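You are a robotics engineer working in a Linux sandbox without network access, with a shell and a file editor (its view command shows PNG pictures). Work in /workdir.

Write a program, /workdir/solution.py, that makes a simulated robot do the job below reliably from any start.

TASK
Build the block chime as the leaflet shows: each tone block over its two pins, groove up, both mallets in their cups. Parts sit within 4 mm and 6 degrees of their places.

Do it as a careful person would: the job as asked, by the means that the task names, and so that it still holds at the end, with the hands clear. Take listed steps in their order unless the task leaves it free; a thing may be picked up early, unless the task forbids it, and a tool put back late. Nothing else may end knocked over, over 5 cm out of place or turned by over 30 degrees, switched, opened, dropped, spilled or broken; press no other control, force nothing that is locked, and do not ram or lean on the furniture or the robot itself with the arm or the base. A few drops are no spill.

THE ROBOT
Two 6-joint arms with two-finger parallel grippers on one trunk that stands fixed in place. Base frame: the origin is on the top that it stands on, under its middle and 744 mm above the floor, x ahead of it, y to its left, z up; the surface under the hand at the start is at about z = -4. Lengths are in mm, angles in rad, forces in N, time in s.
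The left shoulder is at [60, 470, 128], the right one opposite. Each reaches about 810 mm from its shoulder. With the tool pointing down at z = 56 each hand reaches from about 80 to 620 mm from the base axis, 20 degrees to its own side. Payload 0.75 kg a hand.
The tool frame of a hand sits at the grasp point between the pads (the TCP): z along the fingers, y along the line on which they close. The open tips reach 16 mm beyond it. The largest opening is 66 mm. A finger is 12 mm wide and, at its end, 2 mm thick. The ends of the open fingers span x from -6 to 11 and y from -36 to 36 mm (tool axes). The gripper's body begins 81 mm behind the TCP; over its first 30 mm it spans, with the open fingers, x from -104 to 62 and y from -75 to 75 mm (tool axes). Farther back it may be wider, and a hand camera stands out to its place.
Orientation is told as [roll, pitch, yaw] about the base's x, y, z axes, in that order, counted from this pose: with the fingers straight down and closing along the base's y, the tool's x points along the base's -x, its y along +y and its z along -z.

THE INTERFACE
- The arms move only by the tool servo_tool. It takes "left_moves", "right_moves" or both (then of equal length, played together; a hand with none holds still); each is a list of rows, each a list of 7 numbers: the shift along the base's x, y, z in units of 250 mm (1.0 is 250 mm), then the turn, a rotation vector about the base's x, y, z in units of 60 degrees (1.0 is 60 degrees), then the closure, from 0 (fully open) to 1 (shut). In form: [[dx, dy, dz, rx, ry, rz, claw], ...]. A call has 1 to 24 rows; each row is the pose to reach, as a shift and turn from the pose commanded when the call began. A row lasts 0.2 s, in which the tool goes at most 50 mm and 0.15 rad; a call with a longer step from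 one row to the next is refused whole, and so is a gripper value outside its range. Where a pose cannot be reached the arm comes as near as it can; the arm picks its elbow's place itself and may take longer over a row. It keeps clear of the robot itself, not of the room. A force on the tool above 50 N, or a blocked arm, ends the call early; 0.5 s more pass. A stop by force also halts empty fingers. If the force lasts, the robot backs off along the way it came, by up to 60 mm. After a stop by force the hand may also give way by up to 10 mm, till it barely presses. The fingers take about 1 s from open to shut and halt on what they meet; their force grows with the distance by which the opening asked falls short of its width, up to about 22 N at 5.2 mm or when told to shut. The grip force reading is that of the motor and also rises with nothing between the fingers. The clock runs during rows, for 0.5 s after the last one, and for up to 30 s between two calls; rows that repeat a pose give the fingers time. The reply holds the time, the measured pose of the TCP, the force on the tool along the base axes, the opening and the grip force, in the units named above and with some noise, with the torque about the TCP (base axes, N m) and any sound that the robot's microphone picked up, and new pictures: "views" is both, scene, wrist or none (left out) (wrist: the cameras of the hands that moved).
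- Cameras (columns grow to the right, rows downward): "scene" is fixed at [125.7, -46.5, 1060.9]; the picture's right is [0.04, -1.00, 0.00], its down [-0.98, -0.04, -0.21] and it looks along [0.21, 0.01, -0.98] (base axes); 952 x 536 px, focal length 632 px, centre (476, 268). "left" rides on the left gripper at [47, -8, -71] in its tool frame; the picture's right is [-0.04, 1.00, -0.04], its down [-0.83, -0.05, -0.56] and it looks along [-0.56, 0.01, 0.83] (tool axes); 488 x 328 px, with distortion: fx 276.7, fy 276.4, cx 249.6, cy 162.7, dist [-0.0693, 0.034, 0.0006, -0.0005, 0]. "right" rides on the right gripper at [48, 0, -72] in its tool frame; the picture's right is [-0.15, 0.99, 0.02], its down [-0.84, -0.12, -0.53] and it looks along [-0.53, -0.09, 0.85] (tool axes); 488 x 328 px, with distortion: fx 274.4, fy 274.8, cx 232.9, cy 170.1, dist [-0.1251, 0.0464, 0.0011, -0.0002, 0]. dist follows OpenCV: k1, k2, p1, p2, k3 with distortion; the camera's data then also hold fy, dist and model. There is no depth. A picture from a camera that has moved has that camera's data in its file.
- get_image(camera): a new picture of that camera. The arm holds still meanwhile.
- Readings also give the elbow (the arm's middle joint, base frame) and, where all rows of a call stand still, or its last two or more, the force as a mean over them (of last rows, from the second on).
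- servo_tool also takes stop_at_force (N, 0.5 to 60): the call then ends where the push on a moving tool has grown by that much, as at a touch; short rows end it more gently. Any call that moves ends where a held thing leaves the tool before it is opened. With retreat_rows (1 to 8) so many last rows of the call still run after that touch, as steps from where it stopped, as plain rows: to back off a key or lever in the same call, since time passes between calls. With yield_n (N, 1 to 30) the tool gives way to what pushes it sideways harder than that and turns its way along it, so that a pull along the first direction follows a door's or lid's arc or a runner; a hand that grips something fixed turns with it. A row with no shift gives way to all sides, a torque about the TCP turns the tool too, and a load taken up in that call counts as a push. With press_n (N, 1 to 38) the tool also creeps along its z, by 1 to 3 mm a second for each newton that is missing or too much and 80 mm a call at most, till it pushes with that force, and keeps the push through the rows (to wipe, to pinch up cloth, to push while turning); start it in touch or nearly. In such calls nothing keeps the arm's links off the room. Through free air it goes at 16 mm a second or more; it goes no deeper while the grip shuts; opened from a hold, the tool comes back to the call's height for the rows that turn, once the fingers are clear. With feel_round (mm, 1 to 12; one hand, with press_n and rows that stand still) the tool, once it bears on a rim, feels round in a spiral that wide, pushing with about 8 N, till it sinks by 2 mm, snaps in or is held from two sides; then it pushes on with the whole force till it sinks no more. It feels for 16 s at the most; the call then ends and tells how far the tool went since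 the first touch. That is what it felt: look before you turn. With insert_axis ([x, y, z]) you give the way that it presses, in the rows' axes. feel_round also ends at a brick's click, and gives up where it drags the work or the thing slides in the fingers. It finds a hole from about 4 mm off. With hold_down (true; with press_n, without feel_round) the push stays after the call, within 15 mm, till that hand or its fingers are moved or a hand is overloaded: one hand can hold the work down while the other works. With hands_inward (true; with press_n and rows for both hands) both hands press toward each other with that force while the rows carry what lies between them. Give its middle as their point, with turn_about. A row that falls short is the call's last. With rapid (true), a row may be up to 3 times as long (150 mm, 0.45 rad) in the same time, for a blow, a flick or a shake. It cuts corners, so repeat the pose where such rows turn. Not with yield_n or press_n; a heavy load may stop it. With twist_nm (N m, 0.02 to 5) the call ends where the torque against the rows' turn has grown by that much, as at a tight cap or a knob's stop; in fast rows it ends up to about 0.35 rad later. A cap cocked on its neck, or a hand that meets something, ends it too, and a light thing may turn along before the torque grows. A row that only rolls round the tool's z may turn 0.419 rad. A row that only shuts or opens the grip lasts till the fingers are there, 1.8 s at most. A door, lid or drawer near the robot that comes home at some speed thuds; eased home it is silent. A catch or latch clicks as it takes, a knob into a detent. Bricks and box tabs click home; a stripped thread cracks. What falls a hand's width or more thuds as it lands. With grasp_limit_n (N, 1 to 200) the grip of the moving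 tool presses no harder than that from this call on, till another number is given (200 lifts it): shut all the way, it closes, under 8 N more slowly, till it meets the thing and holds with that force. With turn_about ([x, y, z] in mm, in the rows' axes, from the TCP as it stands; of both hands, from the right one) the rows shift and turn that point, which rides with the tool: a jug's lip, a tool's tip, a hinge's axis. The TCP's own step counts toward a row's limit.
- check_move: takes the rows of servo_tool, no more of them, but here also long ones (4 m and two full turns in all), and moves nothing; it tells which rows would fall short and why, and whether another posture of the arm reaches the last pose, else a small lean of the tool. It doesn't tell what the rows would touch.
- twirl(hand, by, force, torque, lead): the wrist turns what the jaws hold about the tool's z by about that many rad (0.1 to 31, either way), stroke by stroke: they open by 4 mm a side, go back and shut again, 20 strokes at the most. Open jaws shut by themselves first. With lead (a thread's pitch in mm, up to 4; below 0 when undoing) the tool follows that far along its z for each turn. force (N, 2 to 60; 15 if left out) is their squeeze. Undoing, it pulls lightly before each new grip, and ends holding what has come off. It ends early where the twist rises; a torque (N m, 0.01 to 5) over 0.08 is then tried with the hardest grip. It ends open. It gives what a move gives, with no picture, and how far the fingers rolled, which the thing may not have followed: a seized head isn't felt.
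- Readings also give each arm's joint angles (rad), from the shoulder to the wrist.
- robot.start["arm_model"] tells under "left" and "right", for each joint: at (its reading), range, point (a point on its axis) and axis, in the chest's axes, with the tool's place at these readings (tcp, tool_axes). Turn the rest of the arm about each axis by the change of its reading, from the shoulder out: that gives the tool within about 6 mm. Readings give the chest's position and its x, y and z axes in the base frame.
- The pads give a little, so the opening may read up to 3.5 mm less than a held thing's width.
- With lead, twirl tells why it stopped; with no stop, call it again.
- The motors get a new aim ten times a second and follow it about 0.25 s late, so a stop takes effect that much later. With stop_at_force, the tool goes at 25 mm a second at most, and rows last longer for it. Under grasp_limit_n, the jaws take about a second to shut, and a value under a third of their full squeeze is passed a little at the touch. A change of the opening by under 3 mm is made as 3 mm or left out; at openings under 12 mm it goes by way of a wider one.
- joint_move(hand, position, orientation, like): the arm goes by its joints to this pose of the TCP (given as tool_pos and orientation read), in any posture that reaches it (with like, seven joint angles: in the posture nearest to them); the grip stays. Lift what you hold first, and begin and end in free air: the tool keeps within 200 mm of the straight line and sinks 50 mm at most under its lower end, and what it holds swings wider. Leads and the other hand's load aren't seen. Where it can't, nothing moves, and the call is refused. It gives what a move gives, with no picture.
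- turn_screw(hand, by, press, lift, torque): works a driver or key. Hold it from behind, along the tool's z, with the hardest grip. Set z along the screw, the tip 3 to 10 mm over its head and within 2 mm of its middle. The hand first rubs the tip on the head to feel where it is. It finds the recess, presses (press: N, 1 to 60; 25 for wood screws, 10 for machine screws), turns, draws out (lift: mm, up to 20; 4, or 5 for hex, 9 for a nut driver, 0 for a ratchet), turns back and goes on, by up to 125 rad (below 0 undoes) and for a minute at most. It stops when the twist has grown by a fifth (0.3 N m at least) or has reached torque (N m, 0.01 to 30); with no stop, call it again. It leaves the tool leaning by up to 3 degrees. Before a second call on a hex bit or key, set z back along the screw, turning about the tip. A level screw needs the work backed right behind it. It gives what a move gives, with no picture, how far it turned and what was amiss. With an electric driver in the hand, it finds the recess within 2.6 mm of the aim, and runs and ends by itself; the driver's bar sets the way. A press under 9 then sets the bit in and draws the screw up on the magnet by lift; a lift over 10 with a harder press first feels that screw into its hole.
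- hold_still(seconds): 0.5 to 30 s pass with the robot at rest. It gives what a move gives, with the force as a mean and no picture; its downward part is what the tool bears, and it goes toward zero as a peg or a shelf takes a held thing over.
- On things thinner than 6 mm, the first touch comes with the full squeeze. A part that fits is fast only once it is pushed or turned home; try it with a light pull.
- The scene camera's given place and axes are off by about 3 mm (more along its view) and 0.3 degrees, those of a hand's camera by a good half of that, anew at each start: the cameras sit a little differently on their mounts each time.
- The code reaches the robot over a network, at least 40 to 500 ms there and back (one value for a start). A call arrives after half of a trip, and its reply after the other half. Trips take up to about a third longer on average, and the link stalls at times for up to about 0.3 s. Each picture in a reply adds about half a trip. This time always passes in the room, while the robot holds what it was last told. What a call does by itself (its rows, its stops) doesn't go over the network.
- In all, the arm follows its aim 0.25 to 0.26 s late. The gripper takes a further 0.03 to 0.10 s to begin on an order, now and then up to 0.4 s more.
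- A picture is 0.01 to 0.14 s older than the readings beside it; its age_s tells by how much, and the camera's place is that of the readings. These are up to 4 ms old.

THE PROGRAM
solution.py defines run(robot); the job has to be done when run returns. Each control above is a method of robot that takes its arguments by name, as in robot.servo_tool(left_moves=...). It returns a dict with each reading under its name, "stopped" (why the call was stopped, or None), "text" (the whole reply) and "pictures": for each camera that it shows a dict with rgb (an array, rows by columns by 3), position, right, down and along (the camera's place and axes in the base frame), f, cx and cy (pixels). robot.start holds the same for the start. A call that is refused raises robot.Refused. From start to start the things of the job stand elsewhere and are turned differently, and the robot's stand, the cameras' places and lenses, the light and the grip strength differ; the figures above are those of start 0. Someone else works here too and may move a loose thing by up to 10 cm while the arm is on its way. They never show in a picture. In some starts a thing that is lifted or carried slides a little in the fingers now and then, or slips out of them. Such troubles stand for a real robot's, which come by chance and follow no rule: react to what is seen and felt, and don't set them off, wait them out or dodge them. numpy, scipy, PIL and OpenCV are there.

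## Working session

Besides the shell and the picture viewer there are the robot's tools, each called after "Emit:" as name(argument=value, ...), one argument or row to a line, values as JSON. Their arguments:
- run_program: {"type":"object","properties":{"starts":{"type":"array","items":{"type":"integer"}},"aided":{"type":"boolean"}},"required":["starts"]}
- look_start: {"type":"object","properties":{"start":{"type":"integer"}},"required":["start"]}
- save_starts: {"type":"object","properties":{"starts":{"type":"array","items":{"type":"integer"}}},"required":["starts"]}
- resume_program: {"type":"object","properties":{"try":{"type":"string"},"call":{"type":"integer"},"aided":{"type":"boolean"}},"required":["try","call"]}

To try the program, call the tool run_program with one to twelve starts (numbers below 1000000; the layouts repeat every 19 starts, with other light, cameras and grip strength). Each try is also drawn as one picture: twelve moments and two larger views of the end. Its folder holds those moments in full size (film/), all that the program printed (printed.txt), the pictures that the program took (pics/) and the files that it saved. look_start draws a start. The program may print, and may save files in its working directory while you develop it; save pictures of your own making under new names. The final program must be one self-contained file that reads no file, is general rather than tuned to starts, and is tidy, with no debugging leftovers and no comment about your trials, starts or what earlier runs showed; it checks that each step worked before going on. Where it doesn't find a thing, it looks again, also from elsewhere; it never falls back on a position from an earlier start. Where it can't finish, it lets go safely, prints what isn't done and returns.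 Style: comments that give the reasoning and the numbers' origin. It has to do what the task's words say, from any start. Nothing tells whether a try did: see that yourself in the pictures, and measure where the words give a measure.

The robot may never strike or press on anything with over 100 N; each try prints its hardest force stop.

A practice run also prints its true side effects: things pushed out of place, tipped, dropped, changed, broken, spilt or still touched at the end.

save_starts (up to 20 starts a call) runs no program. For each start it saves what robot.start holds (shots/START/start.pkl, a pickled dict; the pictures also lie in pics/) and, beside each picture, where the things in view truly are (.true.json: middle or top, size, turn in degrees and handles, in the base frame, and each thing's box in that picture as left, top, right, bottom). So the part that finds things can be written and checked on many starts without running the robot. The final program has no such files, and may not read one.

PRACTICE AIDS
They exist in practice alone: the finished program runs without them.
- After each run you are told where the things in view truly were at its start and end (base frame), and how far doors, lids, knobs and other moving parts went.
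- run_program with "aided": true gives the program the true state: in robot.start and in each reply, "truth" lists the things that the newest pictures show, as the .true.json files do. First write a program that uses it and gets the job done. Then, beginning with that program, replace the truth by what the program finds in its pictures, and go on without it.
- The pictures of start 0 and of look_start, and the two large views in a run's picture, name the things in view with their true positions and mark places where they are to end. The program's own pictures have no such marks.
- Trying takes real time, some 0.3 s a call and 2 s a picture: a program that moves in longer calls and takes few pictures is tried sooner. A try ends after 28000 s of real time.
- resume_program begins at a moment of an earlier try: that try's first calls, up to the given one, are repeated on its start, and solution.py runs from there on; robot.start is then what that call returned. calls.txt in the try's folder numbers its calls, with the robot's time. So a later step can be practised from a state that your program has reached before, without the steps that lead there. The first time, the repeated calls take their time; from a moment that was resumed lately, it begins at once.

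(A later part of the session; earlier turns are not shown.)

```bash
cd /workdir && cat src/d_job.py
```

```text
# ----------------------------------------------------------------------------- the job

CRUISE = 200.0      # height of an empty hand on long ways: over the mallets (155 mm at most)
CARRY = 75.0        # height of a carried part's foot: just over the pins of the built chime
HANDOVER = shift(300, 0, 180)       # in free air, midway between the arms
MOST_STEPS = 30     # ten parts, and room for setbacks

Plan = namedtuple("Plan", "cost arm part grasp width opening goal")
NO_PLAN = Plan(np.inf, *[None] * 6)


class Builder:
    def __init__(self, robot):
        self.robot, self.world = robot, World()
        self.arms = [Arm(robot, side, self.world) for side in ("right", "left")]
        self.robot_boxes = [(shift(z=40), np.array([55, 55, 40])),      # the mast and its foot
                            (shift(z=300), np.array([30, 30, 300]))]
        self.robot_boxes += [(shift(*arm.shoulder[:2], 80), np.array([50, 50, 80]))
                             for arm in self.arms]
        self.leaflets = []
        self.doubted = set()        # parts whose place no hand's picture bears out just now
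        self.disturbed = set()      # parts that may have come to lie in any way
        self.snags = []             # places where a finger met something unforeseen

    # ---- where things belong

    def point(self, part, x, y, z):
        return apply(self.world.value[part], np.array([x, y, z]) * self.world.scale)

    def seats(self, part):
        """The poses in which such a part is in place."""
        if isinstance(part, Rail):
            return [spanning(*[self.point(BASE, *c, BOARD_TOP) for c in pair]) for pair in DOWELS]
        if isinstance(part, Mallet):
            return [shift(*self.point(BASE, *c, BOARD_TOP + STICK_LENGTH)) for c in CUPS]
        # The rails have play on their dowels, so a block goes by where their pins really are.
        pins = [self.point(rail, *c, FELT_TOP) for rail in RAILS for c in PINS
                if rail in self.world.known]
        ends = [self.point(BASE, 40 * part.index - 115, y, BOARD_TOP + FELT_TOP)
                for y in part.feet[:, 0]]
        ends = [next((pin for pin in pins if norm(pin - end) < 5), end) for end in ends]
        return [spanning(*ends)]

    def sits_in(self, part, seat):
        """Whether the part was last seen there, well within the task's 4 mm and 6 degrees."""
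        if part not in self.world.known:
            return False
        pose, feet = self.world.value[part], part.feet * self.world.scale
        if isinstance(part, Mallet):    # a ball that stays over the cup has its stick in it
            miss = offset(pose, seat)
            return norm(miss[:2]) < 11 and abs(miss[2]) < 5
        miss = min(norm(apply(pose, feet) - apply(seat, feet[::way]), axis=1).max()
                   for way in (1, -1))
        return miss < 3 and pose[2, 2] > np.cos(6 * DEG)

    def chime(self):
        """The base and the parts that sit in their places on it."""
        if BASE not in self.world.known:
            return []
        return [BASE] + [part for part in PARTS[1:]
                         if any(self.sits_in(part, seat) for seat in self.seats(part))]

    def open_places(self):
        """The places still to fill, in the leaflet's order: the parts that would do, and the
        number of the seat.  Of two like seats the far one comes first, to work back from it."""
        places, chime = [], self.chime()
        for group in [RAILS] + [[block] for block in BLOCKS] + [MALLETS]:
            seats = self.seats(group[0])
            for i in np.argsort([-norm(seat[:3, 3] - self.arms[0].shoulder) for seat in seats]):
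                if not any(self.sits_in(part, seats[i]) for part in group):
                    places.append(([part for part in group if part not in chime], i))
        return places

    # ---- moving about

    def boxes(self, parts):
        scale = self.world.scale
        return [(self.world.value[part] @ shift(*np.multiply(middle, scale)),
                 np.multiply(half, scale)) for part in parts for middle, half in part.boxes]

    def other(self, arm):
        return self.arms[1 - self.arms.index(arm)]

    def obstacles(self, arm, but):
        """What an arm must keep clear of.  The other hand makes way unless it holds a part."""
        others = [part for part in self.world.known if part is not but]
        hand = self.other(arm).boxes() if self.other(arm).part else []
        return self.robot_boxes + self.leaflets + self.boxes(others) + hand

    def hull(self, arm):
        """Points on the hand and on what it holds, in the tool's frame."""
        points = [GRIPPER, *finger_points(max(arm.gap, arm.opening))]
        if arm.part:
            points += [apply(arm.hold, skin(*box) * self.world.scale) for box in arm.part.boxes]
        return np.vstack(points)

    def ways(self, arm, goal):
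        """Paths to a pose: first the lowest and shortest that keep well clear of everything
        known, then the tighter ones."""
        start, hull, boxes = arm.pose(), self.hull(arm), self.obstacles(arm, arm.part)
        ends = [(pose[:2, 3], clearance(apply(pose, hull), boxes)) for pose in (start, goal)]

        def spare_room(pose):
            # 12 mm are wanted, or less close to an end that is itself in a tight spot.
            wanted = min(12, *[room - 1 + 0.05 * norm(pose[:2, 3] - at) for at, room in ends])
            return clearance(apply(pose, hull), boxes) - wanted

        def routes():
            floor = max(start[2, 3], goal[2, 3])
            if norm(offset(goal, start)[:2]) < 120:
                yield [goal]
            else:
                hanging = goal[2, 3] - apply(goal, hull)[:, 2].min()
                floor = max(floor, CARRY + hanging if arm.part else CRUISE)
            for rise, detour in itertools.product((0, 25, 60, 100, 150), (0, -50, 50, -100, 100)):
                up, over = (arm.drawn_in(shift(z=floor + rise - pose[2, 3]) @ pose, 0.45)
                            for pose in (start, goal))
                crossing = arm.swing(up, over)
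                middle = [shift(x=detour) @ crossing[len(crossing) // 2]] if detour else []
                yield [up, *middle, over, goal]

        tight = []
        for corners in routes():
            path = []
            for a, b in zip([start] + corners, corners):    # a pause keeps each corner square
                path += [arm.drawn_in(pose) for pose in arm.swing(a, b) + [b]]
            room = min(map(spare_room, path))
            DBG.routes[id(path)] = 'room', room, 'ends', ends[0][1], ends[1][1], len(corners), corners[0][2, 3]  #DBG
            if room >= 0:
                yield path
            else:
                tight.append((round(-room), path))
        yield from (path for _, path in sorted(tight, key=lambda entry: entry[0]))

    def travel(self, arm, *goals):
        """Go to the first of these poses that the arm can get to."""
        for goal in goals:
            for path in itertools.islice(self.ways(arm, goal), 3):
                if arm.allows(path):
                    DBG.log('  travel', arm.side, DBG.P(goal @ DOWN), *DBG.routes[id(path)])  #DBG
                    return arm.follow(path)
        raise Setback(f"the {arm.side} arm found no way")

    def stand_off(self, arm, pose, back, up):
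        """Go above and behind a tool pose, from where the camera sees what is at that pose."""
        hull, boxes = self.hull(arm), self.obstacles(arm, arm.part)
        behind = pose[:2, 0] / norm(pose[:2, 0])
        options = [arm.drawn_in(shift(*behind * distance) @ withdrawn(pose, up + rise), 0.45)
                   for rise in (0, 30, 60, 100) for distance in dict.fromkeys([back, back / 2, 0])]
        self.travel(arm, *sorted(options, key=lambda option: (
            not arm.reaches(option), -clearance(apply(option, hull), boxes, 14))))

    def park(self, arm):
        """High up on the arm's own side, out of the other arm's way and the scene camera's."""
        spot = shift(330, 500, 280) if arm.side == "left" else shift(280, -680, 280) @ turn(z=-0.7)
        if norm(offset(spot @ DOWN, arm.pose())[:3]) > 30:
            arm.spread_fingers()
            self.travel(arm, spot @ DOWN)

    def make_way_for(self, arm):
        self.park(self.other(arm))

    # ---- looking

    def look(self, arm):
        """Take a picture with a hand and learn from it, also how its load sits in the fingers.
        Gives the picture and the parts that it bears out."""
        world, picture = self.world, arm.picture()
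        world.shake()
        DBG.snap(self)  #DBG
        if arm.part:
            self.find_in_hand(arm, picture)
        chime = [part for part in self.chime() if part is not arm.part]
        sightings = world.observe(picture, chime)
        if arm.part:
            DBG.old = arm.hold  #DBG
            arm.hold = (world.value[arm.side, "mount"] @ inv(world.camera(picture))
                        @ world.value[arm.part])
        DBG.look(self, arm, picture, sightings)  #DBG
        seen = {part for part, sighting in sightings.items() if sighting.confirmed}
        # Far, slanting views are too poor to cast doubt on anything.
        near = {part: sighting for part, sighting in sightings.items()
                if norm(offset(world.value[part], world.camera(picture))[:3]) < 420}
        self.doubted |= {part for part, sighting in near.items() if sighting.refuted}
        if sum(0.4 * near[part].count - near[part].hits for part in chime if part in near) > 2:
            self.doubted.add(BASE)
        self.doubted -= seen
        if BLOCKS[0] in chime:      # the rails are in shadow then, but the blocks vouch for them
            self.doubted -= set(RAILS)
        return picture, seen

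    def find_in_hand(self, arm, picture):
        """The pads fix the load sideways, but it may slide or swivel between them, and a bar
        that is held askew may turn flat to them."""
        world, part, tool = self.world, arm.part, arm.pose()
        sigma = spread((3, 1, 3), 2 if part in MALLETS else (0.5 + 30 * abs(arm.hold[1, 2]), 2, 1))

        def sighting_of(hold):
            world.suppose(picture, part, tool @ hold, sigma, tool)
            return world.match(picture, [part])[2][part]

        sighting = sighting_of(arm.hold)
        if not sighting.confirmed or sighting.share < 0.6:
            DBG.log('   in hand?', DBG.S(sighting))  #DBG
            holds = [arm.hold, *slipped(part, arm.hold)]
            sighting = sighting_of(max(holds, key=lambda hold: sighting_of(hold).evidence))
            DBG.log('   in hand:', DBG.S(sighting))  #DBG
        if sighting.hits < 15 or sighting.share < 0.6:
            world.suppose(picture, part, tool @ arm.hold, sigma, tool)
            raise Setback(f"the {part.name} is not seen in the fingers")

    def scene(self):
        return Picture("scene", self.robot.get_image(camera="scene")["pictures"]["scene"])

    def overview(self):
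        """A scene picture, with the empty hands out of the way."""
        for arm in self.arms:
            if not arm.part:
                self.park(arm)
        return self.scene()

    def missing(self, parts):
        return [part for part in parts if part in self.doubted or part not in self.world.known]

    def seek_afresh(self, part):
        """Have the next survey search for a part, beginning at its last place."""
        self.world.forget(part)
        self.doubted.add(part)

    def guesses(self, picture, part):
        """Where the picture may show a part: near its last place, or wherever it looks like it."""
        world = self.world
        if part in world.known and picture.camera != "scene":
            yield world.value[part], spread((6, 6, 3), 2)
        pinned = part not in MALLETS and part in self.chime()
        yield from likely_poses(picture, world.camera(picture), part, world.scale,
                                part in self.disturbed and not pinned, world.value[part])

    def seek(self, picture, parts):
        """Search a picture for those of the parts that are missing.  Gives leads, each a part
        and a spot: what the picture shows only in part, or only from the distant scene camera."""
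        world, chime, leads = self.world, self.chime(), []
        accounted_for = set(world.known) - self.doubted

        def search(part, guesses, along=()):
            group = [part, *along]
            taken = self.boxes(accounted_for.difference(group))
            found, spots = world.search(picture, part, guesses, taken, along)
            leads.extend((BASE if along else part, spot) for spot in spots)
            if found:
                accounted_for.update(group)
                self.doubted.difference_update(group)
                if picture.camera == "scene":
                    self.doubted.update(group)
                    world.loosen_together(group, 2, 1)

        if BASE in self.missing(parts) and len(chime) > 1:
            # The board is partly covered, so go by the bar that was put on last.
            top = [part for part in chime if part not in MALLETS][-1]
            places = likely_places(picture, world.camera(picture), top,
                                   shift(z=world.value[top][2, 3]), world.scale)
            search(top, [(pose @ turn(z=way), spread(4, 3))
                         for pose in [world.value[top]] + places for way in (0, np.pi)],
                   [part for part in chime if part is not top])
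        for part in self.missing(parts):
            search(part, self.guesses(picture, part))
        return leads

    def gaze(self, arm, spot, yaw=0.0, lean=(0.0, 0.0)):
        """Look at a spot of the table.  The yaw counts from the arm's direction; a spot near
        the shoulder is looked at more from the side."""
        self.make_way_for(arm)
        arm.spread_fingers()
        for more in (0, 1, -1, 2, -2):
            view = (shift(*spot[:2]) @ turn(z=bearing(spot[:2] - arm.shoulder[:2]) + yaw + more)
                    @ shift(-80) @ turn(*lean) @ shift(z=215) @ DOWN)
            if norm(view[:2, 3] - arm.shoulder[:2]) > 170 and abs(yaw + more) < 2.2:
                break
        self.stand_off(arm, view, 0, 0)
        return self.look(arm)[0]

    def calibrate(self, arm, part):
        """Views of one part from several sides show how far the arm's readings are off."""
        if not arm.calibrated:
            for yaw, lean in [(0, (0, 0)), (-1.1, (0.3, 0)), (0, (0, -0.3)), (1.1, (-0.3, 0))]:
                self.seek(self.gaze(arm, self.world.value[part][:2, 3], yaw, lean), [part])
            arm.calibrated = True

    def looker(self, spot):
        """The arm to look at a spot with: the right one, unless it is too far to the left."""
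        return self.arms[int(norm(spot - self.arms[0].shoulder[:2]) > 700 and spot[1] > 0)]

    def tell_side(self, bar):
        """From above, a bar on its side looks much the same either way round.  A slanting
        view across it shows where its groove or its pins are."""
< truncated lines 296-484 >
...)
            self.stand_off(arm, world.value[part] @ grasp, 50, 40 if part in MALLETS else 120)
            if part in self.look(arm)[1]:
                arm.opening = plan.opening
                self.travel(arm, withdrawn(world.value[part] @ grasp, 32))
                if part in self.look(arm)[1]:
                    break
            if not giver.part:
                self.doubted.add(part)
                self.survey([part])
        else:
            raise Setback(f"the {part.name} is not seen clearly enough to take it")

        tool = world.value[part] @ grasp
        self.settle(arm, withdrawn(tool, 20), [(-30, 0, FINGERTIP), (30, 0, FINGERTIP)], 1.2)
        self.disturbed.add(part)
        for height in (7, 0):
            if not arm.lower(withdrawn(tool, height)):
                self.snags.append(tool[:3, 3])
                raise Setback(f"a finger met something beside the {part.name}")
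        arm.grip(0)
        if not arm.grips(plan.width):
            raise Setback(f"the fingers did not close on the {part.name}")
        arm.part, arm.source, arm.width = part, world.value[part], plan.width
        arm.hold = inv(arm.pose()) @ arm.source
        DBG.log('  gap', arm.gap, plan.width)  #DBG
        if giver.part:
            arm.source = plan.goal
            self.release(giver)
            self.park(giver)
        arm.move(shift(z=part.depth * world.scale + 10) @ tool)
        # A stick's end cannot be told from its dark holder, and a bar's side has no marks.
        if part not in MALLETS and abs(roll_of(goal)) < 45:
            self.look(arm)
        return plan.goal

    def release(self, arm):
        """Open just enough not to push a neighbour, and rise clear."""
        part, tool = arm.part, arm.pose()
        arm.part = None
        sideways = 6 if part in MALLETS else 1.5        # a mallet comes to lean in its cup
        self.world.loosen(part, spread((sideways, sideways, 2), 1))
        self.world.value[part] = tool @ arm.hold
        arm.grip(arm.gap + 8)
        arm.follow([arm.drawn_in(withdrawn(tool, height)) for height in (8, 16, 28, 45)])

    def check(self, arm, part, tool):
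        """Look at a part that was let go at this tool pose."""
        arm.spread_fingers()
        self.doubted.add(part)
        if tool[2, 2] > -np.cos(33 * DEG):
            tool = levelled(tool)
        for back, up in ((20, 60), (70, 60)) if part in MALLETS else ((50, 110), (-10, 90)):
            self.stand_off(arm, tool, back, up)
            self.look(arm)

    def lay_down(self, arm, spot):
        """Set the held bar down in that pose."""
        part = arm.part
        self.travel(arm, shift(z=40) @ spot @ inv(arm.hold))
        with suppress(Setback):     # unseen, it goes down as it last sat in the fingers
            self.look(arm)
        tool = spot @ inv(arm.hold)
        tool = shift(z=max(0, 2 - apply(tool, GRIPPER)[:, 2].min())) @ tool
        self.settle(arm, shift(z=20) @ tool, [(0, 0, 0)], 1.5)
        for height in (12, 5, -0.5):
            if not arm.lower(shift(z=height) @ tool):
                break       # it rests on something
        self.release(arm)
        self.check(arm, part, tool)

    def lay_mallet_down(self, arm, spots):
        """Set the stick's end on the table aslant, and lead the ball down in an arc about it;
        the ball turns between the pads."""
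        length, boxes = STICK_LENGTH * self.world.scale, self.obstacles(arm, arm.part)
        grasp = turn(y=-30 * DEG) @ DOWN @ shift(*-arm.hold[:3, 3])
        slants = np.linspace(min(np.arccos((grasp @ arm.hold)[2, 2]), 84 * DEG), 84 * DEG, 16)
        arc = [shift(length * (0.5 - np.sin(slant)), 0, length * np.cos(slant) + 3) @ grasp
               for slant in slants]
        spot = min(spots, key=lambda at: self.awkwardness(arm, at @ arc[-1], 30, 130, boxes) // 4)
        self.travel(arm, shift(z=25) @ spot @ arc[0])
        arm.follow([spot @ pose for pose in arc], touching=True)
        self.seek_afresh(arm.part)
        self.release(arm)

    def put_aside(self, arm):
        """Free a hand: its load goes back to where it lay, or else to a bare spot."""
        self.make_way_for(arm)
        part, boxes = arm.part, self.obstacles(arm, arm.part)
        bulk = apply(arm.source, np.vstack([skin(*box) for box in part.boxes]) * self.world.scale)
        if part not in MALLETS and bulk[:, 2].mean() < 20 and clearance(bulk, boxes) > 4:
            return self.lay_down(arm, arm.source)
        spots = [spot @ turn(z=way) for spot in self.free_spots(part, [arm]) for way in (0, np.pi)]
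        if part in MALLETS:
            return self.lay_mallet_down(arm, spots)
        lie = resting(part, 90 * round(roll_of(DOWN @ arm.hold) / 90), self.world.scale)
        self.lay_down(arm, min(spots, key=lambda spot: self.awkwardness(
            arm, spot @ lie @ inv(arm.hold), arm.gap + 8, 30, boxes) // 4) @ lie)

    def turn_over(self, part):
        """Roll a fallen bar by a quarter turn: one hand holds it out, rolled about half of the
        way, and the other takes it by its other two faces and lays it down."""
        pose, scale = self.world.value[part], self.world.scale
        face = 90 if abs(roll_of(pose)) > 135 else 0        # the roll that it is to end with
        offer = min((self.plan([arm], part, pose,
                               HANDOVER @ turn(z=way) @ resting(part, face + 46, scale))
                     for arm, way in zip(self.arms, (np.pi, 0))), key=lambda plan: plan.cost)
        if not offer.arm:
            raise Setback(f"no hand can turn the {part.name} over")
        giver, taker = offer.arm, self.other(offer.arm)
        self.calibrate(taker, BASE)
        spot = min((spot @ resting(part, face, scale) for spot in self.free_spots(part, self.arms)),
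                   key=lambda spot: self.plan([taker], part, offer.goal, spot).cost // 4)
        DBG.log('TURN', part.name, giver.side, offer.cost, DBG.P(spot))  #DBG
        offered = self.pick(giver, part, offer.goal)
        self.travel(giver, offered @ inv(giver.hold))
        with suppress(Setback):     # the other hand will see for itself how it is held
            self.look(giver)
        self.lay_down(taker, self.pick(taker, part, spot))
        self.seek_afresh(part)      # only a search weighs one face against another

    def fit(self, arm, number, planned):
        """Lower the held part into its seat, and let go once it is seen to be in."""
        world, part = self.world, arm.part
        depth, feet = part.depth * world.scale, part.feet * world.scale

        def seat():
            pose = self.seats(part)[number]
            angle = offset(planned, pose)[5]
            return pose @ turn(z=angle if part in MALLETS else np.pi * round(angle / np.pi))

        def tool(height):
            return shift(z=height) @ seat() @ inv(arm.hold)

        def look():
            """Where the part's feet are, counted from their seats."""
            self.look(arm)
            miss = apply(world.value[part], feet) - apply(seat(), feet)
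            DBG.log('   feet', (miss - (0, 0, depth)).ravel())  #DBG
            return miss

        # The base may be moved while the hand is on its way.
        back, up = (-15, 30) if part in MALLETS else (0.85 * part.half[0], 55)
        for sure in (False, True):
            self.make_way_for(arm)
            self.stand_off(arm, tool(depth), back, up)
            look()
            if sure or BASE not in self.doubted:
                self.travel(arm, tool(depth + 14))
                look()
            if sure or BASE not in self.doubted:
                break
            self.survey([BASE])
            if self.missing([BASE]) or np.isinf(
                    self.awkwardness(arm, tool(0), arm.gap + 8, depth, self.obstacles(arm, part))):
                raise Setback("the base has been moved")

        # If it does not go in where it seems right, feel round in steps of a pin's clearance.
        for aside in [(0, 0)] + list(itertools.product((0, 1.2, -1.2), repeat=2)):
            trial = shift(*seat()[:2, :2] @ aside)
            for _ in range(3):
                settled = self.settle(arm, trial @ tool(depth + 3), apply(arm.hold, feet),
                                      0.8 if part in MALLETS else 0.55)
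                # So close to the cup, a stick's end would be mistaken for the bore's rim.
                if (settled if part in MALLETS
                        else norm(look()[:, :2] - trial[:2, 3], axis=1).max() < 0.8):
                    break
            # The arm gives way by 1 mm for 4 N, so this presses gently if it finds no hole.
            for heights in [(1, -1, -3, -6), (-8, -9.5)]:
                arm.follow([trial @ tool(depth + height) for height in heights], touching=True)
                DBG.log('  probe F', arm.force)  #DBG
                self.jostle(part)
                miss = look()
                entered = miss[:, 2].max() < depth - 3 and abs(miss[:, :2]).max() < 6
                if entered or miss[:, 2].max() > depth - 0.5:
                    break
            height = miss[:, 2].min()
            if entered:
                height = depth - 12 - arm.move(tool(depth - 12), touching=True)[2]
                if height < depth - 7.5:
                    break
            DBG.log('MISSED', part.name, entered)  #DBG
            arm.move(shift(z=14 + depth - height) @ arm.pose())
            look()
        else:
            raise Setback(f"the {part.name} does not go in")
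        for height in np.arange(0, height - 1, 8)[::-1]:
            if arm.move(tool(height), touching=True)[2] < -4:
                break
        self.jostle(part)
        let_go = arm.pose()
        self.release(arm)
        self.check(arm, part, let_go)
        DBG.log('PLACED', part.name, DBG.P(world.value[part]), (apply(world.value[part], feet) - apply(seat(), feet)).ravel(), self.sits_in(part, seat()))  #DBG
        if self.missing([part]) or not self.sits_in(part, seat()):
            raise Setback(f"the {part.name} is not seen in its place")

    def jostle(self, part):
        """After a touch the base may have slid, and what sits on it have shifted in its play."""
        chime = [other for other in self.chime() if other is not part]
        self.world.loosen_together(chime, 0.7, 0.2)
        for other in chime[1:]:
            self.world.loosen(other, spread((0.3, 0.3, 0.05), (0.1, 0.02, 0.15)))

    def install(self, parts, number):
        """Bring one of these parts to that seat, by way of the table if no one grasp will do."""
        world = self.world
        parts = [part for part in parts if part in self.disturbed] or parts     # may be in the way
        for part in parts:
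            if part not in MALLETS and 25 < abs(roll_of(world.value[part])) < 155:
                self.tell_side(part)
        goal = self.seats(parts[0])[number]
        plan = min((self.plan(self.arms, part, world.value[part], goal) for part in parts),
                   key=lambda plan: plan.cost)
        part = plan.part or parts[0]
        if plan.cost > 15 and part not in MALLETS and abs(roll_of(world.value[part])) > 25:
            return self.turn_over(part)
        if plan.cost > (25 if part in MALLETS else 6):
            for spot in self.free_spots(part, self.arms):
                if part in MALLETS:
                    spot = spot @ shift(STICK_LENGTH / 2, 0, BALL_RADIUS + 1) @ turn(y=90 * DEG)
                onward = self.plan(self.arms, part, spot, goal)
                if onward.cost < plan.cost - 2:
                    first = self.plan(self.arms, part, world.value[part], spot)
                    if first.arm:
                        DBG.log('RELAY', part.name, DBG.P(spot), plan.cost, first.cost, onward.cost)  #DBG
                        self.lay_down(first.arm, self.pick(first.arm, part, spot))
                        plan = onward
                        break
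        if not plan.arm:
            raise Setback(f"no hand can bring the {part.name} to its place")
        self.fit(plan.arm, number, self.pick(plan.arm, part, goal))

    def back_off(self):
        """After a setback, open the empty hands and raise both."""
        for arm in self.arms:
            if arm.part and not arm.grips(arm.width):    # it fell, from about here
                self.world.value[arm.part] = arm.pose() @ arm.hold
                self.seek_afresh(arm.part)
                arm.part = None
            with suppress(Setback):
                if not arm.part:
                    arm.grip(max(arm.opening, arm.gap + 8))
                if arm.pose()[2, 3] < CRUISE:
                    arm.move(arm.drawn_in(shift(z=50) @ arm.pose()))

    def get_bearings(self):
        """Find the leaflets and the base.  The base gives the kit's scale, without which
        the blocks cannot be told apart by their lengths."""
        picture = self.overview()
        self.leaflets = find_leaflets(picture, self.world.camera(picture))
        self.survey([BASE])
        if self.missing([BASE]):
            raise Setback("the base was not found")
        self.calibrate(self.arms[0], BASE)

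    def advance(self):
        """Fill the next open place.  False once a last look finds none."""
        for arm in self.arms:
            if arm.part:
                self.put_aside(arm)
        if not self.arms[0].calibrated:
            self.get_bearings()
        self.survey(PARTS)
        if self.missing([BASE]):
            raise Setback("the base was not found")
        if not self.open_places():
            for yaw in (-0.7, 0.7):
                self.gaze(self.arms[0], self.world.value[BASE][:2, 3], yaw)
            self.survey(PARTS)
        parts, number = (self.open_places() + [([], None)])[0]
        self.disturbed.update(self.missing(PARTS))
        for part in self.missing(self.chime() + parts):
            raise Setback(f"the {part.name} was not found")
        if parts:
            self.install(parts, number)
        return bool(parts)

    def build(self):
        setbacks = []
        for _ in range(MOST_STEPS):
            try:
                if not self.advance():
                    break
            except (Setback, self.robot.Refused) as why:
                DBG.log('SETBACK', why)  #DBG
                setbacks.append(str(why))
                self.back_off()
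                if setbacks.count(str(why)) == 5:       # this trouble will not go away
                    break
        for arm in sorted(self.arms, key=lambda arm: not arm.part):
            with suppress(Setback, self.robot.Refused):
                if arm.part:
                    self.put_aside(arm)
                self.park(arm)
        undone = [part.name for part in PARTS if part not in self.chime() or self.missing([part])]
        if undone:
            print(f"Not done: {', '.join(undone)}.  Last trouble: {(['none'] + setbacks)[-1]}.")
        else:
            print("The chime is built.")


def run(robot):
    Builder(robot).build()
```

```bash
cd /workdir && ls runs/029_start207 | head -20; for d in runs/028_* runs/029_*; do echo "== $d"; grep leaflet $d/log.txt | tr -s ' ' | cut -c1-100; done; ls shots | tr '\n' ' '
```

```text
calls.txt
film
film.png
log.txt
pics
printed.txt
rec.pkl
solution.py
== runs/028_start190
[7] leaflet 0.49 [ 568. -108.] 412
[7] leaflet 0.38 [488. 572.] 380
[7] leaflet 0.28 [ 584. -852.] 396
== runs/028_start192
[5] leaflet 0.46 [ 528. -116.] 460
[5] leaflet 0.36 [496. 428.] 380
[5] leaflet 0.25 [ 520. -964.] 412
== runs/028_start193
[7] leaflet 0.47 [ 552. -124.] 444
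[7] leaflet 0.38 [ 504. -876.] 428
[7] leaflet 0.29 [536. 556.] 380
== runs/028_start194
[7] leaflet 0.49 [ 560. -124.] 412
[7] leaflet 0.31 [ 528. -860.] 380
[7] leaflet 0.28 [592. 564.] 396
== runs/028_start195
[6] leaflet 0.43 [ 584. -196.] 412
[6] leaflet 0.24 [440. 436.] 380
== runs/028_start196
[7] leaflet 0.46 [ 560. -100.] 444
[7] leaflet 0.35 [512. 548.] 380
[7] leaflet 0.26 [ 560. -844.] 380
== runs/028_start197
[7] leaflet 0.49 [ 520. -116.] 396
[7] leaflet 0.41 [544. 524.] 412
[7] leaflet 0.38 [ 456. -916.] 396
== runs/028_start198
[7] leaflet 0.49 [ 520. -196.] 444
[7] leaflet 0.30 [ 488. -876.] 380
[7] leaflet 0.29 [544. 540.] 396
== runs/028_start199
[7] leaflet 0.43 [544. -76.] 444
[7] leaflet 0.28 [560. 604.] 396
== runs/029_start200
[7] leaflet 0.45 [536. 564.] 396
[7] leaflet 0.38 [632. -84.] 396
[7] leaflet 0.36 [ 512. -876.] 396
== runs/029_start201
[6] leaflet 0.41 [608. 604.] 396
[6] leaflet 0.37 [ 512. -196.] 460
[6] leaflet 0.27 [ 448. -948.] 444
== runs/029_start202
[7] leaflet 0.44 [544. -76.] 428
[7] leaflet 0.31 [496. 564.] 380
[7] leaflet 0.26 [ 536. -828.] 380
== runs/029_start203
[7] leaflet 0.47 [ 552. -132.] 412
[7] leaflet 0.31 [520. 548.] 380
[7] leaflet 0.28 [ 552. -868.] 428
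== runs/029_start204
[7] leaflet 0.49 [ 512. -148.] 428
[7] leaflet 0.33 [536. 516.] 428
[7] leaflet 0.29 [ 440. -916.] 428
== runs/029_start205
[7] leaflet 0.49 [ 576. -212.] 412
[7] leaflet 0.23 [ 584. -948.] 444
== runs/029_start206
[6] leaflet 0.46 [ 544. -180.] 444
[6] leaflet 0.25 [512. 476.] 396
[6] leaflet 0.23 [ 560. -916.] 380
== runs/029_start207
[7] leaflet 0.36 [648. 124.] 396
[7] leaflet 0.26 [504. 612.] 460
== runs/029_start208
[7] leaflet 0.48 [ 552. -100.] 412
[7] leaflet 0.28 [ 504. -868.] 380
[7] leaflet 0.27 [520. 556.] 396
0 10 11 12 13 14 15 16 17 18 19 2 21 22 23 24 25 26 27 28 29 3 30 31 32 33 34 35 36 37 38 4 40 5 50 6 7 8 9 
```

```bash
cd /workdir && sed -n 294,486p src/d_job.py
```

```text
        """From above, a bar on its side looks much the same either way round.  A slanting
        view across it shows where its groove or its pins are."""
        world, spot = self.world, self.world.value[bar][:2, 3]
        arm = self.looker(spot)
        yaw = (bearing(world.value[bar][:, 0]) - bearing(spot - arm.shoulder[:2])) % np.pi
        picture = self.gaze(arm, spot, yaw - np.pi / 2, (0, -0.3))

        def evidence(pose):
            world.suppose(picture, bar, pose, spread(2, 1))
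            sighting = world.match(picture, [bar])[2][bar]
            DBG.log('   side', DBG.P(pose), DBG.S(sighting))  #DBG
            return sighting.evidence

        reverse = shift(z=2 * bar.half[2] * world.scale) @ turn(y=np.pi)
        world.value[bar] = max([world.value[bar], world.value[bar] @ reverse], key=evidence)

    def survey(self, parts):
        """Find those of the parts that are missing: where they were last seen, with the scene
        camera, and at last with the hands' cameras all over the table."""
        world, visited = self.world, []

        def look_round(spot, wanted, yaw=0.0):
            arm = self.looker(spot)
            if not self.missing([BASE]):
                self.calibrate(arm, BASE)
            return self.seek(self.gaze(arm, spot, yaw), wanted)

        def follow_up(leads):
            while leads:
                part, spot = leads.pop()
                visits = sum(other is part and norm(spot - at) < 50 for other, at in visited)
                if self.missing([part]) and visits < 2:
                    visited.append((part, spot))
                    leads += look_round(spot, [part], 1.2 * visits)

        follow_up([(part, world.value[part][:2, 3]) for part in 2 * parts[::-1]
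                   if part in self.doubted])
        for part in self.doubted - set(self.chime()):
            world.forget(part)
        if self.missing(parts):
            follow_up(2 * self.seek(self.overview(), parts)[::-1])
        for y, x in itertools.product((-300, -470, -130, 40, 210), (330, 500, 170)):
            if self.missing(parts):
                follow_up(look_round(np.array([x, y]), parts))
            if self.missing(parts):     # the arm may have hidden it from the scene camera before
                follow_up(self.seek(self.scene(), parts))

    # ---- planning

    @staticmethod
    def ball_grasps(up, to_stand):
        """Ways to take a mallet whose frame has the vertical `up`: the cost, and the tool's
        pose in that frame.  To stand it in a cup, the camera must see the stick's end, as it
        does at leans of 0 to 8 degrees on one side of the ball and 52 to 70 on the other."""
        by_the_tips = DOWN @ shift(-1, 0, -10)      # for a ball that lies on the table
        if up[2] > 0.9:
            for yaw, lean, roll in itertools.product(range(0, 360, 30), (8, 0),
                                                     (0, -15, 15, -30, 30)):
                yield ((8 - lean + abs(roll)) / 8,
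                       turn(z=yaw * DEG) @ turn(x=roll * DEG) @ turn(y=lean * DEG)
                       @ DOWN @ shift(-1, 0, -4 - abs(roll) / 8))
        elif to_stand:
            for lean, roll in itertools.product((60, 52, 70), (0, -12, 12)):
                yield ((abs(lean - 60) + abs(roll)) / 8,
                       turn(z=bearing(up) + roll * DEG) @ turn(y=lean * DEG) @ by_the_tips)
        else:
            for yaw, lean in itertools.product(range(0, 360, 15), (0, -15, 15, -30, 30)):
                grasp = turn(*tilt_to(up)) @ turn(z=yaw * DEG) @ turn(y=lean * DEG) @ by_the_tips
                if abs(grasp[2, 1]) < 0.65:     # the stick must pass between the fingers
                    yield 10 * abs(grasp[2, 1]) + abs(lean) / 8, grasp

    def bar_grasps(self, part, face):
        """The same for a rail or block, from the face that is on top at that roll.  Leaning
        and rolling add reach, and like a grip off the middle they get round tall neighbours."""
        half = part.half * self.world.scale
        # Leaning far forward, the camera would lose sight of a block's far hole.  A rail is
        # taken midway between two pins.
        leans, places = (0, -10, 10, -18, 18, 25), (0, -0.34, 0.34, -0.68, 0.68)
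        if part in BLOCKS:
            leans, places = (0, -10, 8, -18, -26, -36), places + (-0.88, 0.88)
        for way, lean, along, roll in itertools.product((0, np.pi), leans, places,
                                                        (0, -8, 8, -16, 16)):
            tips = 4 + abs(lean) / 10 + abs(roll) / 5       # their height over the bar's underside
            yield (abs(lean) / 8 + 10 * abs(along) + abs(roll) / 2,
                   shift(z=half[2]) @ turn(x=(roll - face) * DEG) @ turn(z=way)
                   @ shift(along * half[0], 0, tips - half[2])
                   @ turn(y=lean * DEG) @ DOWN @ shift(z=-FINGERTIP))

    def awkwardness(self, arm, tool, gap, lift, boxes):
        """The cost of working at a tool pose; infinite where the hand cannot."""
        raised = shift(z=lift) @ tool
        if not (arm.reaches(tool) and arm.reaches(raised)):
            return np.inf
        fingers, gripper = apply(tool, finger_points(gap)), apply(tool, GRIPPER)
        body = min(clearance(np.vstack([gripper, *fingers[4:]]), boxes, 15), gripper[:, 2].min())
        tips = min(clearance(np.vstack(fingers[:4]), boxes, 3), fingers[..., 2].min())
        joints = arm.reading_for(raised)
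        return (np.inf if body < 3 else (15 - body) / 2 + 2 * (3 - tips)
                + 8 * max(0, 0.55 - joints[2]) + 0.2 * abs(joints[5])
                + sum(8 for snag in self.snags if norm(snag - tool[:3, 3]) < 15))

    def crowding(self, arm, tool):
        """The further cost of a tool pose close to the robot's own body, which only the robot
        can judge: none with 5 mm to spare, infinite if it would not go there."""
        cost = 0
        for box in self.robot_boxes:
            if clearance(apply(tool, GRIPPER), [box], 70) < 70:
                towards = offset(box[0], tool)[:2]
                if not arm.can_descend_to(tool):
                    return np.inf
                if not arm.can_descend_to(shift(*5 * towards / norm(towards)) @ tool):
                    cost = 8
        return cost

    def plan(self, arms, part, pose, goal):
        """The cheapest Plan for taking a part from a pose to a goal; NO_PLAN if there is none."""
        scale, obstacles = self.world.scale, {arm: self.obstacles(arm, part) for arm in arms}
        face = np.copysign(90 * round(roll_of(goal) / 90), roll_of(pose))
        width, lift = 2 * scale * part.half[2 if face % 180 else 1], part.depth * scale + 10
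        goals = [goal @ turn(z=yaw * DEG) for yaw in range(0, 360, 20 if part in MALLETS else 180)]
        grasps = (self.ball_grasps(pose[2, :3], goal[2, 2] > 0.9) if part in MALLETS
                  else self.bar_grasps(part, face))
        best = NO_PLAN
        for (cost, grasp), arm in itertools.product(sorted(grasps, key=lambda way: way[0]), arms):
            if cost >= best.cost:
                break
            tool, boxes = pose @ grasp, obstacles[arm]
            cost, opening = min((cost + tight + self.awkwardness(arm, tool, gap, lift, boxes), gap)
                                for gap, tight in ((width + 14, 0), (width + 7, 1)))
            if cost >= best.cost:
                continue
            costs = [cost + self.awkwardness(arm, g @ grasp, width + 7, lift, boxes) for g in goals]
            cost = min(costs) + (min(costs) < best.cost and self.crowding(arm, tool))
            if cost < best.cost:
                best = Plan(cost, arm, part, grasp, width, opening, goals[np.argmin(costs)])
        return best

    def free_spots(self, part, arms):
        """The best poses on bare table where these arms all reach a part."""
        picture = self.overview()
        view, shown, corner = picture.top_view(self.world.camera(picture), 0)
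        view = cv2.GaussianBlur(view, (0, 0), 1)
        odd = view - np.median(view[shown], axis=0)
        rough = cv2.morphologyEx(view, cv2.MORPH_GRADIENT, np.ones((3, 3))).max(2) > 0.12
        cluttered = rough | ~shown | (abs(odd).max(2) > 0.45)
        room = skin((0, 0, 10), (max(part.half[0], 70) + 20, 40, 1), 6)
        boxes, spots = self.obstacles(arms[0], part), []
        for x, y, yaw in itertools.product(range(120, 440, 20), range(-360, 200, 20),
                                           range(12 if part in MALLETS else 6)):
            stretch = sum(max(0, abs(norm((x, y) - arm.shoulder[:2]) - 400) - 130) for arm in arms)
            if stretch < 90:
                pose = shift(x, y) @ turn(z=yaw * np.pi / 6)
                points = apply(pose, room)
                cells = ((points[:, :2] - corner) / CELL).astype(int)
                column, row = cells.clip(0, np.array(shown.shape[::-1]) - 1).T
                near_mast = max(0, 220 - norm((x, y)))
                spots.append((300 * cluttered[row, column].mean() + stretch / 3 + near_mast / 5
                              - clearance(points, boxes, 20), pose))
        return [pose for _, pose in sorted(spots, key=lambda spot: spot[0])[:16]]

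    # ---- handling

    def settle(self, arm, goal, probes, tolerance):
        """Repeat a short move till these points of the tool's frame are where they should be."""
        closest = np.inf
        for _ in range(6):
            miss = apply(goal, probes) - apply(arm.pose(), probes)
            if norm(miss[:, :2], axis=1).max() < tolerance and abs(miss[:, 2]).max() < 1.5:
                return True
            closest = min(closest, abs(miss).max())
            arm.move(goal)
        if closest > 6:
            raise Setback(f"the {arm.side} hand does not get where it is sent")
        return False

    def pick(self, arm, part, goal):
        """Take hold of a part, where it lies or from the other hand, and lift it.  Gives the
        goal, turned to suit the grasp."""
        world, giver = self.world, self.other(arm)
        self.calibrate(arm, part)

        # It may be moved while the hand is on its way: look from afar, then from close by.
        for _ in range(4):
            if not giver.part:
                self.make_way_for(arm)
            plan = self.plan([arm], part, world.value[part], goal)
            if self.missing([part]) or not plan.arm:
                raise Setback(f"the {part.name} is not where the {arm.side} hand can take it")
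            grasp = plan.grasp
            DBG.log('PICK', part.name, arm.side, DBG.P(world.value[part]), 'cost', plan[0], 'grasp', DBG.P(grasp @ DOWN), 'open', plan.opening)  #DBG
            arm.spread_fingers()
            self.stand_off(arm, world.value[part] @ grasp, 50, 40 if part in MALLETS else 120)
            if part in self.look(arm)[1]:
```

```bash
cd /workdir && cat t_h.py; cat src/z_dbg.py; ls runs/029_start207/pics | head -5; sed -n 1,166p src/b_see.py
```

```text
import sys,replay,dev
from dev import *
for a in sys.argv[1:]:
    if ':' in a: run=a;continue
    b,pic=replay.state(run,int(a));arm=b.world.arms[pic.camera];DBG.lines=[]
    try: b.find_in_hand(arm,pic);st=b.world.match(pic,[arm.part])[0];r=(offset(inv(arm.pose())@b.world.stepped(st,b.world.rows)[arm.part],arm.hold)/spread(1,1)).round(1)
    except Setback as e: r=e
    print(run,a,DBG.lines,r)


# ==== development only ====
import pickle, time, traceback
class DBG:
    ncc = {}; routes = {}; verbose = False; lines = []; edges = None; hook = None; ncall = 0
    @staticmethod
    def log(*a):
        with np.printoptions(precision=2, suppress=True, linewidth=200):
            s = f'[{DBG.ncall}] ' + ' '.join(f'{x:.2f}' if isinstance(x, (float, np.floating)) else str(x) for x in a)
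        DBG.lines.append(s)
        if DBG.verbose: print(s)
    @staticmethod
    def P(T): return f'({T[0,3]:.1f},{T[1,3]:.1f},{T[2,3]:.1f} y{bearing(T[:3,0])/DEG:.1f} t{np.arccos(np.clip(T[2,2],-1,1))/DEG:.1f})'
    @staticmethod
    def S(s): return f'{s.hits}/{s.count}' + ('' if s.fits else '!') + ('' if min([1]+s.shares) > .7 else str([round(float(x),2) for x in s.shares]))
    @staticmethod
    def cand(part, pose, value, s):
        DBG.log('   cand', part.name, DBG.ncc.get(pose.tobytes(), 0.), DBG.P(value[part]), 's', round(value['scale'][0], 3).__str__(), DBG.S(s))
    moves = []
    @staticmethod
    def look(b, arm, pic, sg):
        w = b.world
        s = ' '.join(f"{p.name.replace('first ','1').replace('second ','2')[:3]}:{DBG.S(x)}" for p, x in sg.items() if x.count)
        if arm and arm.part: DBG.log('  look', s, 'hold', DBG.P(DOWN @ arm.hold), 'd', offset(arm.hold, DBG.old) / spread(1, 1))
        else: DBG.log('  look', pic.camera, s, f's {w.scale:.4f}', *([w.value[arm.side, 'joints'] / DEG] if arm else []))
        DBG.snap(b)
    snaps = {}
    @staticmethod
    def snap(b):
        w = b.world; N = lambda k: getattr(k, 'name', k)
        DBG.snaps[DBG.ncall] = dict(value={N(k): v.copy() for k, v in w.value.items()}, rows={N(k): v for k, v in w.rows.items()}, cov=w.cov.copy(),
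            known=[p.name for p in w.known], doubted=[p.name for p in b.doubted], disturbed=[p.name for p in b.disturbed], leaflets=b.leaflets,
            arms=[dict(reading=a.reading, gap=a.gap, opening=a.opening, part=N(a.part), hold=a.hold, command=a.command, source=a.source, width=a.width, play=a.play, heading=a.heading, calibrated=a.calibrated) for a in b.arms])
    @staticmethod
    def restore(b, sn):
        w = b.world; P = {p.name: p for p in PARTS}; K = lambda k: P.get(k, k)
        w.value = {K(k): v.copy() for k, v in sn['value'].items()}; w.rows = {K(k): v for k, v in sn['rows'].items()}; w.cov = sn['cov'].copy(); w.known = [P[k] for k in sn['known']]
        b.doubted = {P[k] for k in sn['doubted']}; b.leaflets = sn['leaflets']; b.disturbed = {P[k] for k in sn.get('disturbed', [])}
        for a, d in zip(b.arms, sn['arms']): a.__dict__.update(d); a.part = P.get(a.part); a.width = a.width or a.gap + 2; b.disturbed |= {a.part} - {None}

class Recorder:
    def __init__(s, robot): s.robot = robot; s.start = robot.start; s.Refused = robot.Refused; s.calls = []
    def __getattr__(s, name):
        def call(**kw):
            DBG.ncall += 1
            try: r = getattr(s.robot, name)(**kw)
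            except s.Refused as e: s.calls.append((name, kw, str(e))); raise
            s.calls.append((name, kw, r)); return r
        return call
_run = run
def run(robot):
    rec = Recorder(robot); t0 = time.time()
    try:
        if 'RESUME' in globals():
            import base64, zlib
            rec.start, sn, DBG.ncall = pickle.loads(zlib.decompress(base64.b64decode(RESUME))); rec.calls = [('old', {}, '')] * DBG.ncall
            b = Builder(rec); DBG.restore(b, sn); globals().get('script', Builder.build)(b)
        else: _run(rec)
    except Exception: DBG.log('CRASH', traceback.format_exc()[-700:])
    DBG.log('END calls', DBG.ncall, 'pics', sum(c[0] == 'get_image' for c in rec.calls), 'real s', time.time() - t0, 'cpu', time.process_time())
    open('log.txt', 'w').write('\n'.join(DBG.lines) + '\n')
    def pack(r):
        if not isinstance(r, dict) or not r.get('pictures'): return r
        return dict(r, pictures={k: dict(p, rgb=cv2.imencode('.png', p['rgb'])[1]) for k, p in r['pictures'].items()})
    pickle.dump((rec.start, [(n, k, pack(r)) for n, k, r in rec.calls], DBG.moves, DBG.snaps), open('rec.pkl', 'wb'))
    print(DBG.lines[-1])
000_left.json
000_left.png
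000_right.json
000_right.png
000_scene.json
# --------------------------------------------------------------------------- pictures

CELL = 2.5                                  # mm per cell of a top view
AREA = (-20, 720, -720, 420)                # x and y limits of what the two arms can work on


def finger(gap, side):
    """Cross-sections of a finger in the tool's frame: a wedge, 11 x 2 mm at its end."""
    return np.array([[(x, side * (gap / 2 + y), z) for x in xs for y in ys] for z, xs, ys in [
        (16, (-4, 7), (0, 2)), (-20, (-19, 17), (2, 15)), (-45, (-27, 25), (4, 26)),
        (-62, (-30, 30), (4, 42))]])


class Picture:
    """One picture, its lens, and the place of its camera as the robot gives it."""

    def __init__(self, camera, data):
        self.camera = camera
        self.rgb = np.asarray(data["rgb"], np.float32)
        left, _, right = np.linalg.svd(np.array([data["right"], data["down"], data["along"]]).T)
        self.pose = shift(*data["position"])
        self.pose[:3, :3] = left @ right
        self.focal = np.array([data["f"], data.get("fy", data["f"])])
        self.centre = np.array([data["cx"], data["cy"]]) - 0.5      # pixel middles are whole
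        self.distortion = data.get("dist", np.zeros(5))
        self.clear = np.zeros(self.rgb.shape[:2], np.uint8)         # where edges can be trusted
        self.clear[4:-4, 4:-4] = 1

    def project(self, points):
        """Pixels of points that are given in the camera's frame."""
        u, v = np.moveaxis(points[..., :2] / np.maximum(points[..., 2:], 1), -1, 0).clip(-9, 9)
        k1, k2, p1, p2, _ = self.distortion
        r2 = np.minimum(u * u + v * v, 2)
        radial = 1 + k1 * r2 + k2 * r2 * r2
        return self.centre + self.focal * np.stack([
            u * radial + 2 * p1 * u * v + p2 * (r2 + 2 * u * u),
            v * radial + 2 * p2 * u * v + p1 * (r2 + 2 * v * v)], -1)

    def shows(self, pixels):
        column, row = np.moveaxis(pixels.round().astype(int), -1, 0)
        height, width = self.clear.shape
        return self.clear[row.clip(0, height - 1), column.clip(0, width - 1)] > 0

    def sample(self, pixels):
        return cv2.remap(self.rgb, pixels.astype(np.float32), None, cv2.INTER_LINEAR,
                         borderMode=cv2.BORDER_REPLICATE)

    def red_at(self, point):
        patch = point + np.array([[(x, y, 0) for x in (-5, 0, 5)] for y in (-5, 0, 5)])
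        red, green, blue = np.median(self.sample(self.project(patch)), axis=(0, 1))
        return red > 1.7 * green and red > 1.4 * blue

    def mask_fingers(self, mount, gap):
        for side in (-1, 1):
            sections = self.project(apply(inv(mount), finger(gap, side))).astype(np.int32)
            for pair in zip(sections, sections[1:]):
                hull = cv2.convexHull(np.vstack(pair))
                cv2.fillConvexPoly(self.clear, hull, 0)
                cv2.polylines(self.clear, [hull], True, 0, 9)

    def find_edges(self, pixels, normals, contrast, radius):
        """How many pixels along its normal each expected edge really lies (nan: not found).
        `contrast` is the expected step in log colour, `radius` how far to search."""
        steps = np.arange(-np.ceil(radius.max()) - 3.5, np.ceil(radius.max()) + 3.6, 0.5)
        lines = pixels[:, None] + steps[:, None] * normals[:, None]
        tangents = normals[:, None, ::-1] * (-1, 1)
        profile = np.mean([self.sample(lines + aside * tangents) for aside in (-0.8, 0, 0.8)], 0)
        steps = steps[4:-4]

        # Hue counts for more than brightness, so that shadows make poor matches.
        weights = contrast - 0.75 * contrast.mean(1, keepdims=True)
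        weights /= (weights * contrast).sum(1, keepdims=True)
        logs = np.log(profile + 10)
        match = ((logs[:, 8:] - logs[:, :-8]) * weights[:, None]).sum(2)

        # The cameras' tone curve drags blurred edges to their dark side; this power undoes it.
        light = 255 * (profile / 255) ** 1.5
        slope = norm(light[:, 6:-2] + light[:, 5:-3] - light[:, 3:-5] - light[:, 2:-6], axis=2) / 2
        peak = (slope >= np.roll(slope, 1, 1)) & (slope > np.roll(slope, -1, 1)) & (slope > 4)
        distance = abs(steps) / radius[:, None]
        usable = peak & (match > 0.18) & (distance <= 1) & self.shows(lines[:, 4:-4])
        best = (usable * np.minimum(match, 0.8) * (1 - distance / 2)).argmax(1)
        best = best.clip(2, len(steps) - 3)
        before, at, after = (slope[np.arange(len(best)), best + k] for k in (-2, 0, 2))
        fraction = (before - after) / np.minimum(2 * (before - 2 * at + after), -1e-6)
        return np.where(usable.any(1), steps[best] + fraction.clip(-0.5, 0.5), np.nan)

    def top_view(self, camera, height):
        """The level plane at that height, as log colours; columns along x, rows along y.
        Also which cells are in sight, and the place of the first cell."""
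        x, y = np.meshgrid(np.arange(*AREA[:2], CELL), np.arange(*AREA[2:], CELL))
        pixels = self.project(apply(inv(camera), np.dstack([x, y, np.full_like(x, height)])))
        shown = self.shows(pixels)
        left, top, width, depth = cv2.boundingRect(shown.astype(np.uint8))
        crop = np.s_[top:top + max(depth, 1), left:left + max(width, 1)]
        corner = np.array([x[top, left], y[top, left]])
        return np.log(self.sample(pixels[crop]) + 20), shown[crop], corner


def likely_places(picture, camera, part, lie, scale, count=5):
    """The poses at which the picture looks most like the part, lying as in the pose `lie`
    but anywhere on the table, by normalised correlation with a drawing of it from above."""
    middle, half = np.multiply(part.boxes[0], scale)
    face_height = apply(lie, middle)[2] + (0 if part in MALLETS else abs(lie[2, :3]) @ half)
    view, shown, corner = picture.top_view(camera, face_height)
    if not shown.any():
        return []
    view -= np.median(view[shown], axis=0)
    view[~shown] = 0

    # The drawing has a rim of table round it and is made three times too fine, then shrunk.
    extent = np.max([abs(lie[:3, :3]) @ (np.abs(c) + h) for c, h in part.boxes], 0) * scale + 8
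    columns, rows = 2 * np.ceil(extent[:2] / CELL).astype(int) + 1
    x, y = np.meshgrid(*[(np.arange(3 * n) - (3 * n - 1) / 2) * CELL / 3 for n in (columns, rows)])
    shape = Shape(apply(inv(lie), (0, 0, 5000)) / scale, lie[2, :3])
    part.draw(shape)
    ground = apply(inv(lie), np.c_[x.ravel(), y.ravel(), np.full(x.size, face_height)]) / scale
    palette = PALETTE.astype(np.float32)
    palette[GROOVE] = getattr(part, "colour", 0)
    drawing = palette[shape.cast(ground - shape.eye)[1]].reshape(*x.shape, 3)
    drawing = np.log(cv2.resize(drawing, (columns, rows), interpolation=cv2.INTER_AREA) + 20)

    size = int(max(norm(shown.shape), columns, rows)) + 2
    middle = (np.array(shown.shape[::-1]) - 1) / 2
    speckle = np.random.default_rng(0).normal(0, 0.04, (size, size, 3)).astype(np.float32)
    symmetric = abs(drawing - drawing[::-1, ::-1]).mean() < 0.01
    peaks = []
    for degrees in [0] if columns == rows else range(0, 180 if symmetric else 360, 5):
        warp = cv2.getRotationMatrix2D(tuple(middle), degrees, 1)
        warp[:, 2] += size / 2 - middle
        # The speckle keeps faint patterns on plain ground from scoring high.
        scores = cv2.matchTemplate(cv2.warpAffine(view, warp, (size, size)) + speckle, drawing,
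                                   cv2.TM_CCOEFF_NORMED)
        for _ in range(count):
            _, score, _, at = cv2.minMaxLoc(scores)
            cv2.circle(scores, at, 10, -1, -1)
            cell = cv2.invertAffineTransform(warp) @ (at[0] + columns // 2, at[1] + rows // 2, 1)
            peaks.append((score, shift(*corner + cell * CELL) @ turn(z=degrees * DEG) @ lie))
    places = []
    for score, pose in sorted(peaks, key=lambda peak: -peak[0]):
        apart = [offset(pose, other) for other in places]
        if score > 0.3 and all(norm(d[:3]) > 25 or norm(d[3:]) > 0.5 for d in apart):
            places.append(pose)
            DBG.ncc[pose.tobytes()] = score  #DBG
        if len(places) == count:
            break
    return places


def likely_stick(picture, camera, ball, scale):
    """The pose of a fallen mallet with its ball at that point in which the picture looks most
    like its stick: a line that is paler and yellower than both its sides, and then ends.
    One view allows two slopes; a stick that ends on the table gets the benefit of the doubt."""
    lowest = np.arccos((ball[2] / scale - STICK_RADIUS) / STICK_LENGTH)
    angles = np.array(list(itertools.product(np.arange(0, 360, 2) * DEG,
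                                             np.arange(lowest, 122 * DEG, 7 * DEG))))
    poses = [shift(*ball) @ turn(z=yaw) @ turn(x=slope) for yaw, slope in angles]
    probes = np.array([[(x, 0, -STICK_LENGTH * t) for t in np.arange(0.17, 1.14, 0.08)]
                       for x in (0, -7, 7)]).reshape(-1, 3) * scale
    pixels = picture.project(np.array([apply(inv(camera) @ pose, probes) for pose in poses]))
    paleness = (np.log(picture.sample(pixels) + 10) @ (1, 1, -1)).reshape(len(poses), 3, -1)
    ridge = ((paleness[:, 0] - paleness[:, 1:].max(1)) / 0.3).clip(0, 1)
    scores = ridge[:, :-2].sum(1) - ridge[:, -2:].sum(1) + 0.8 * (angles[:, 1] == lowest)
    return poses[scores.argmax()]
```

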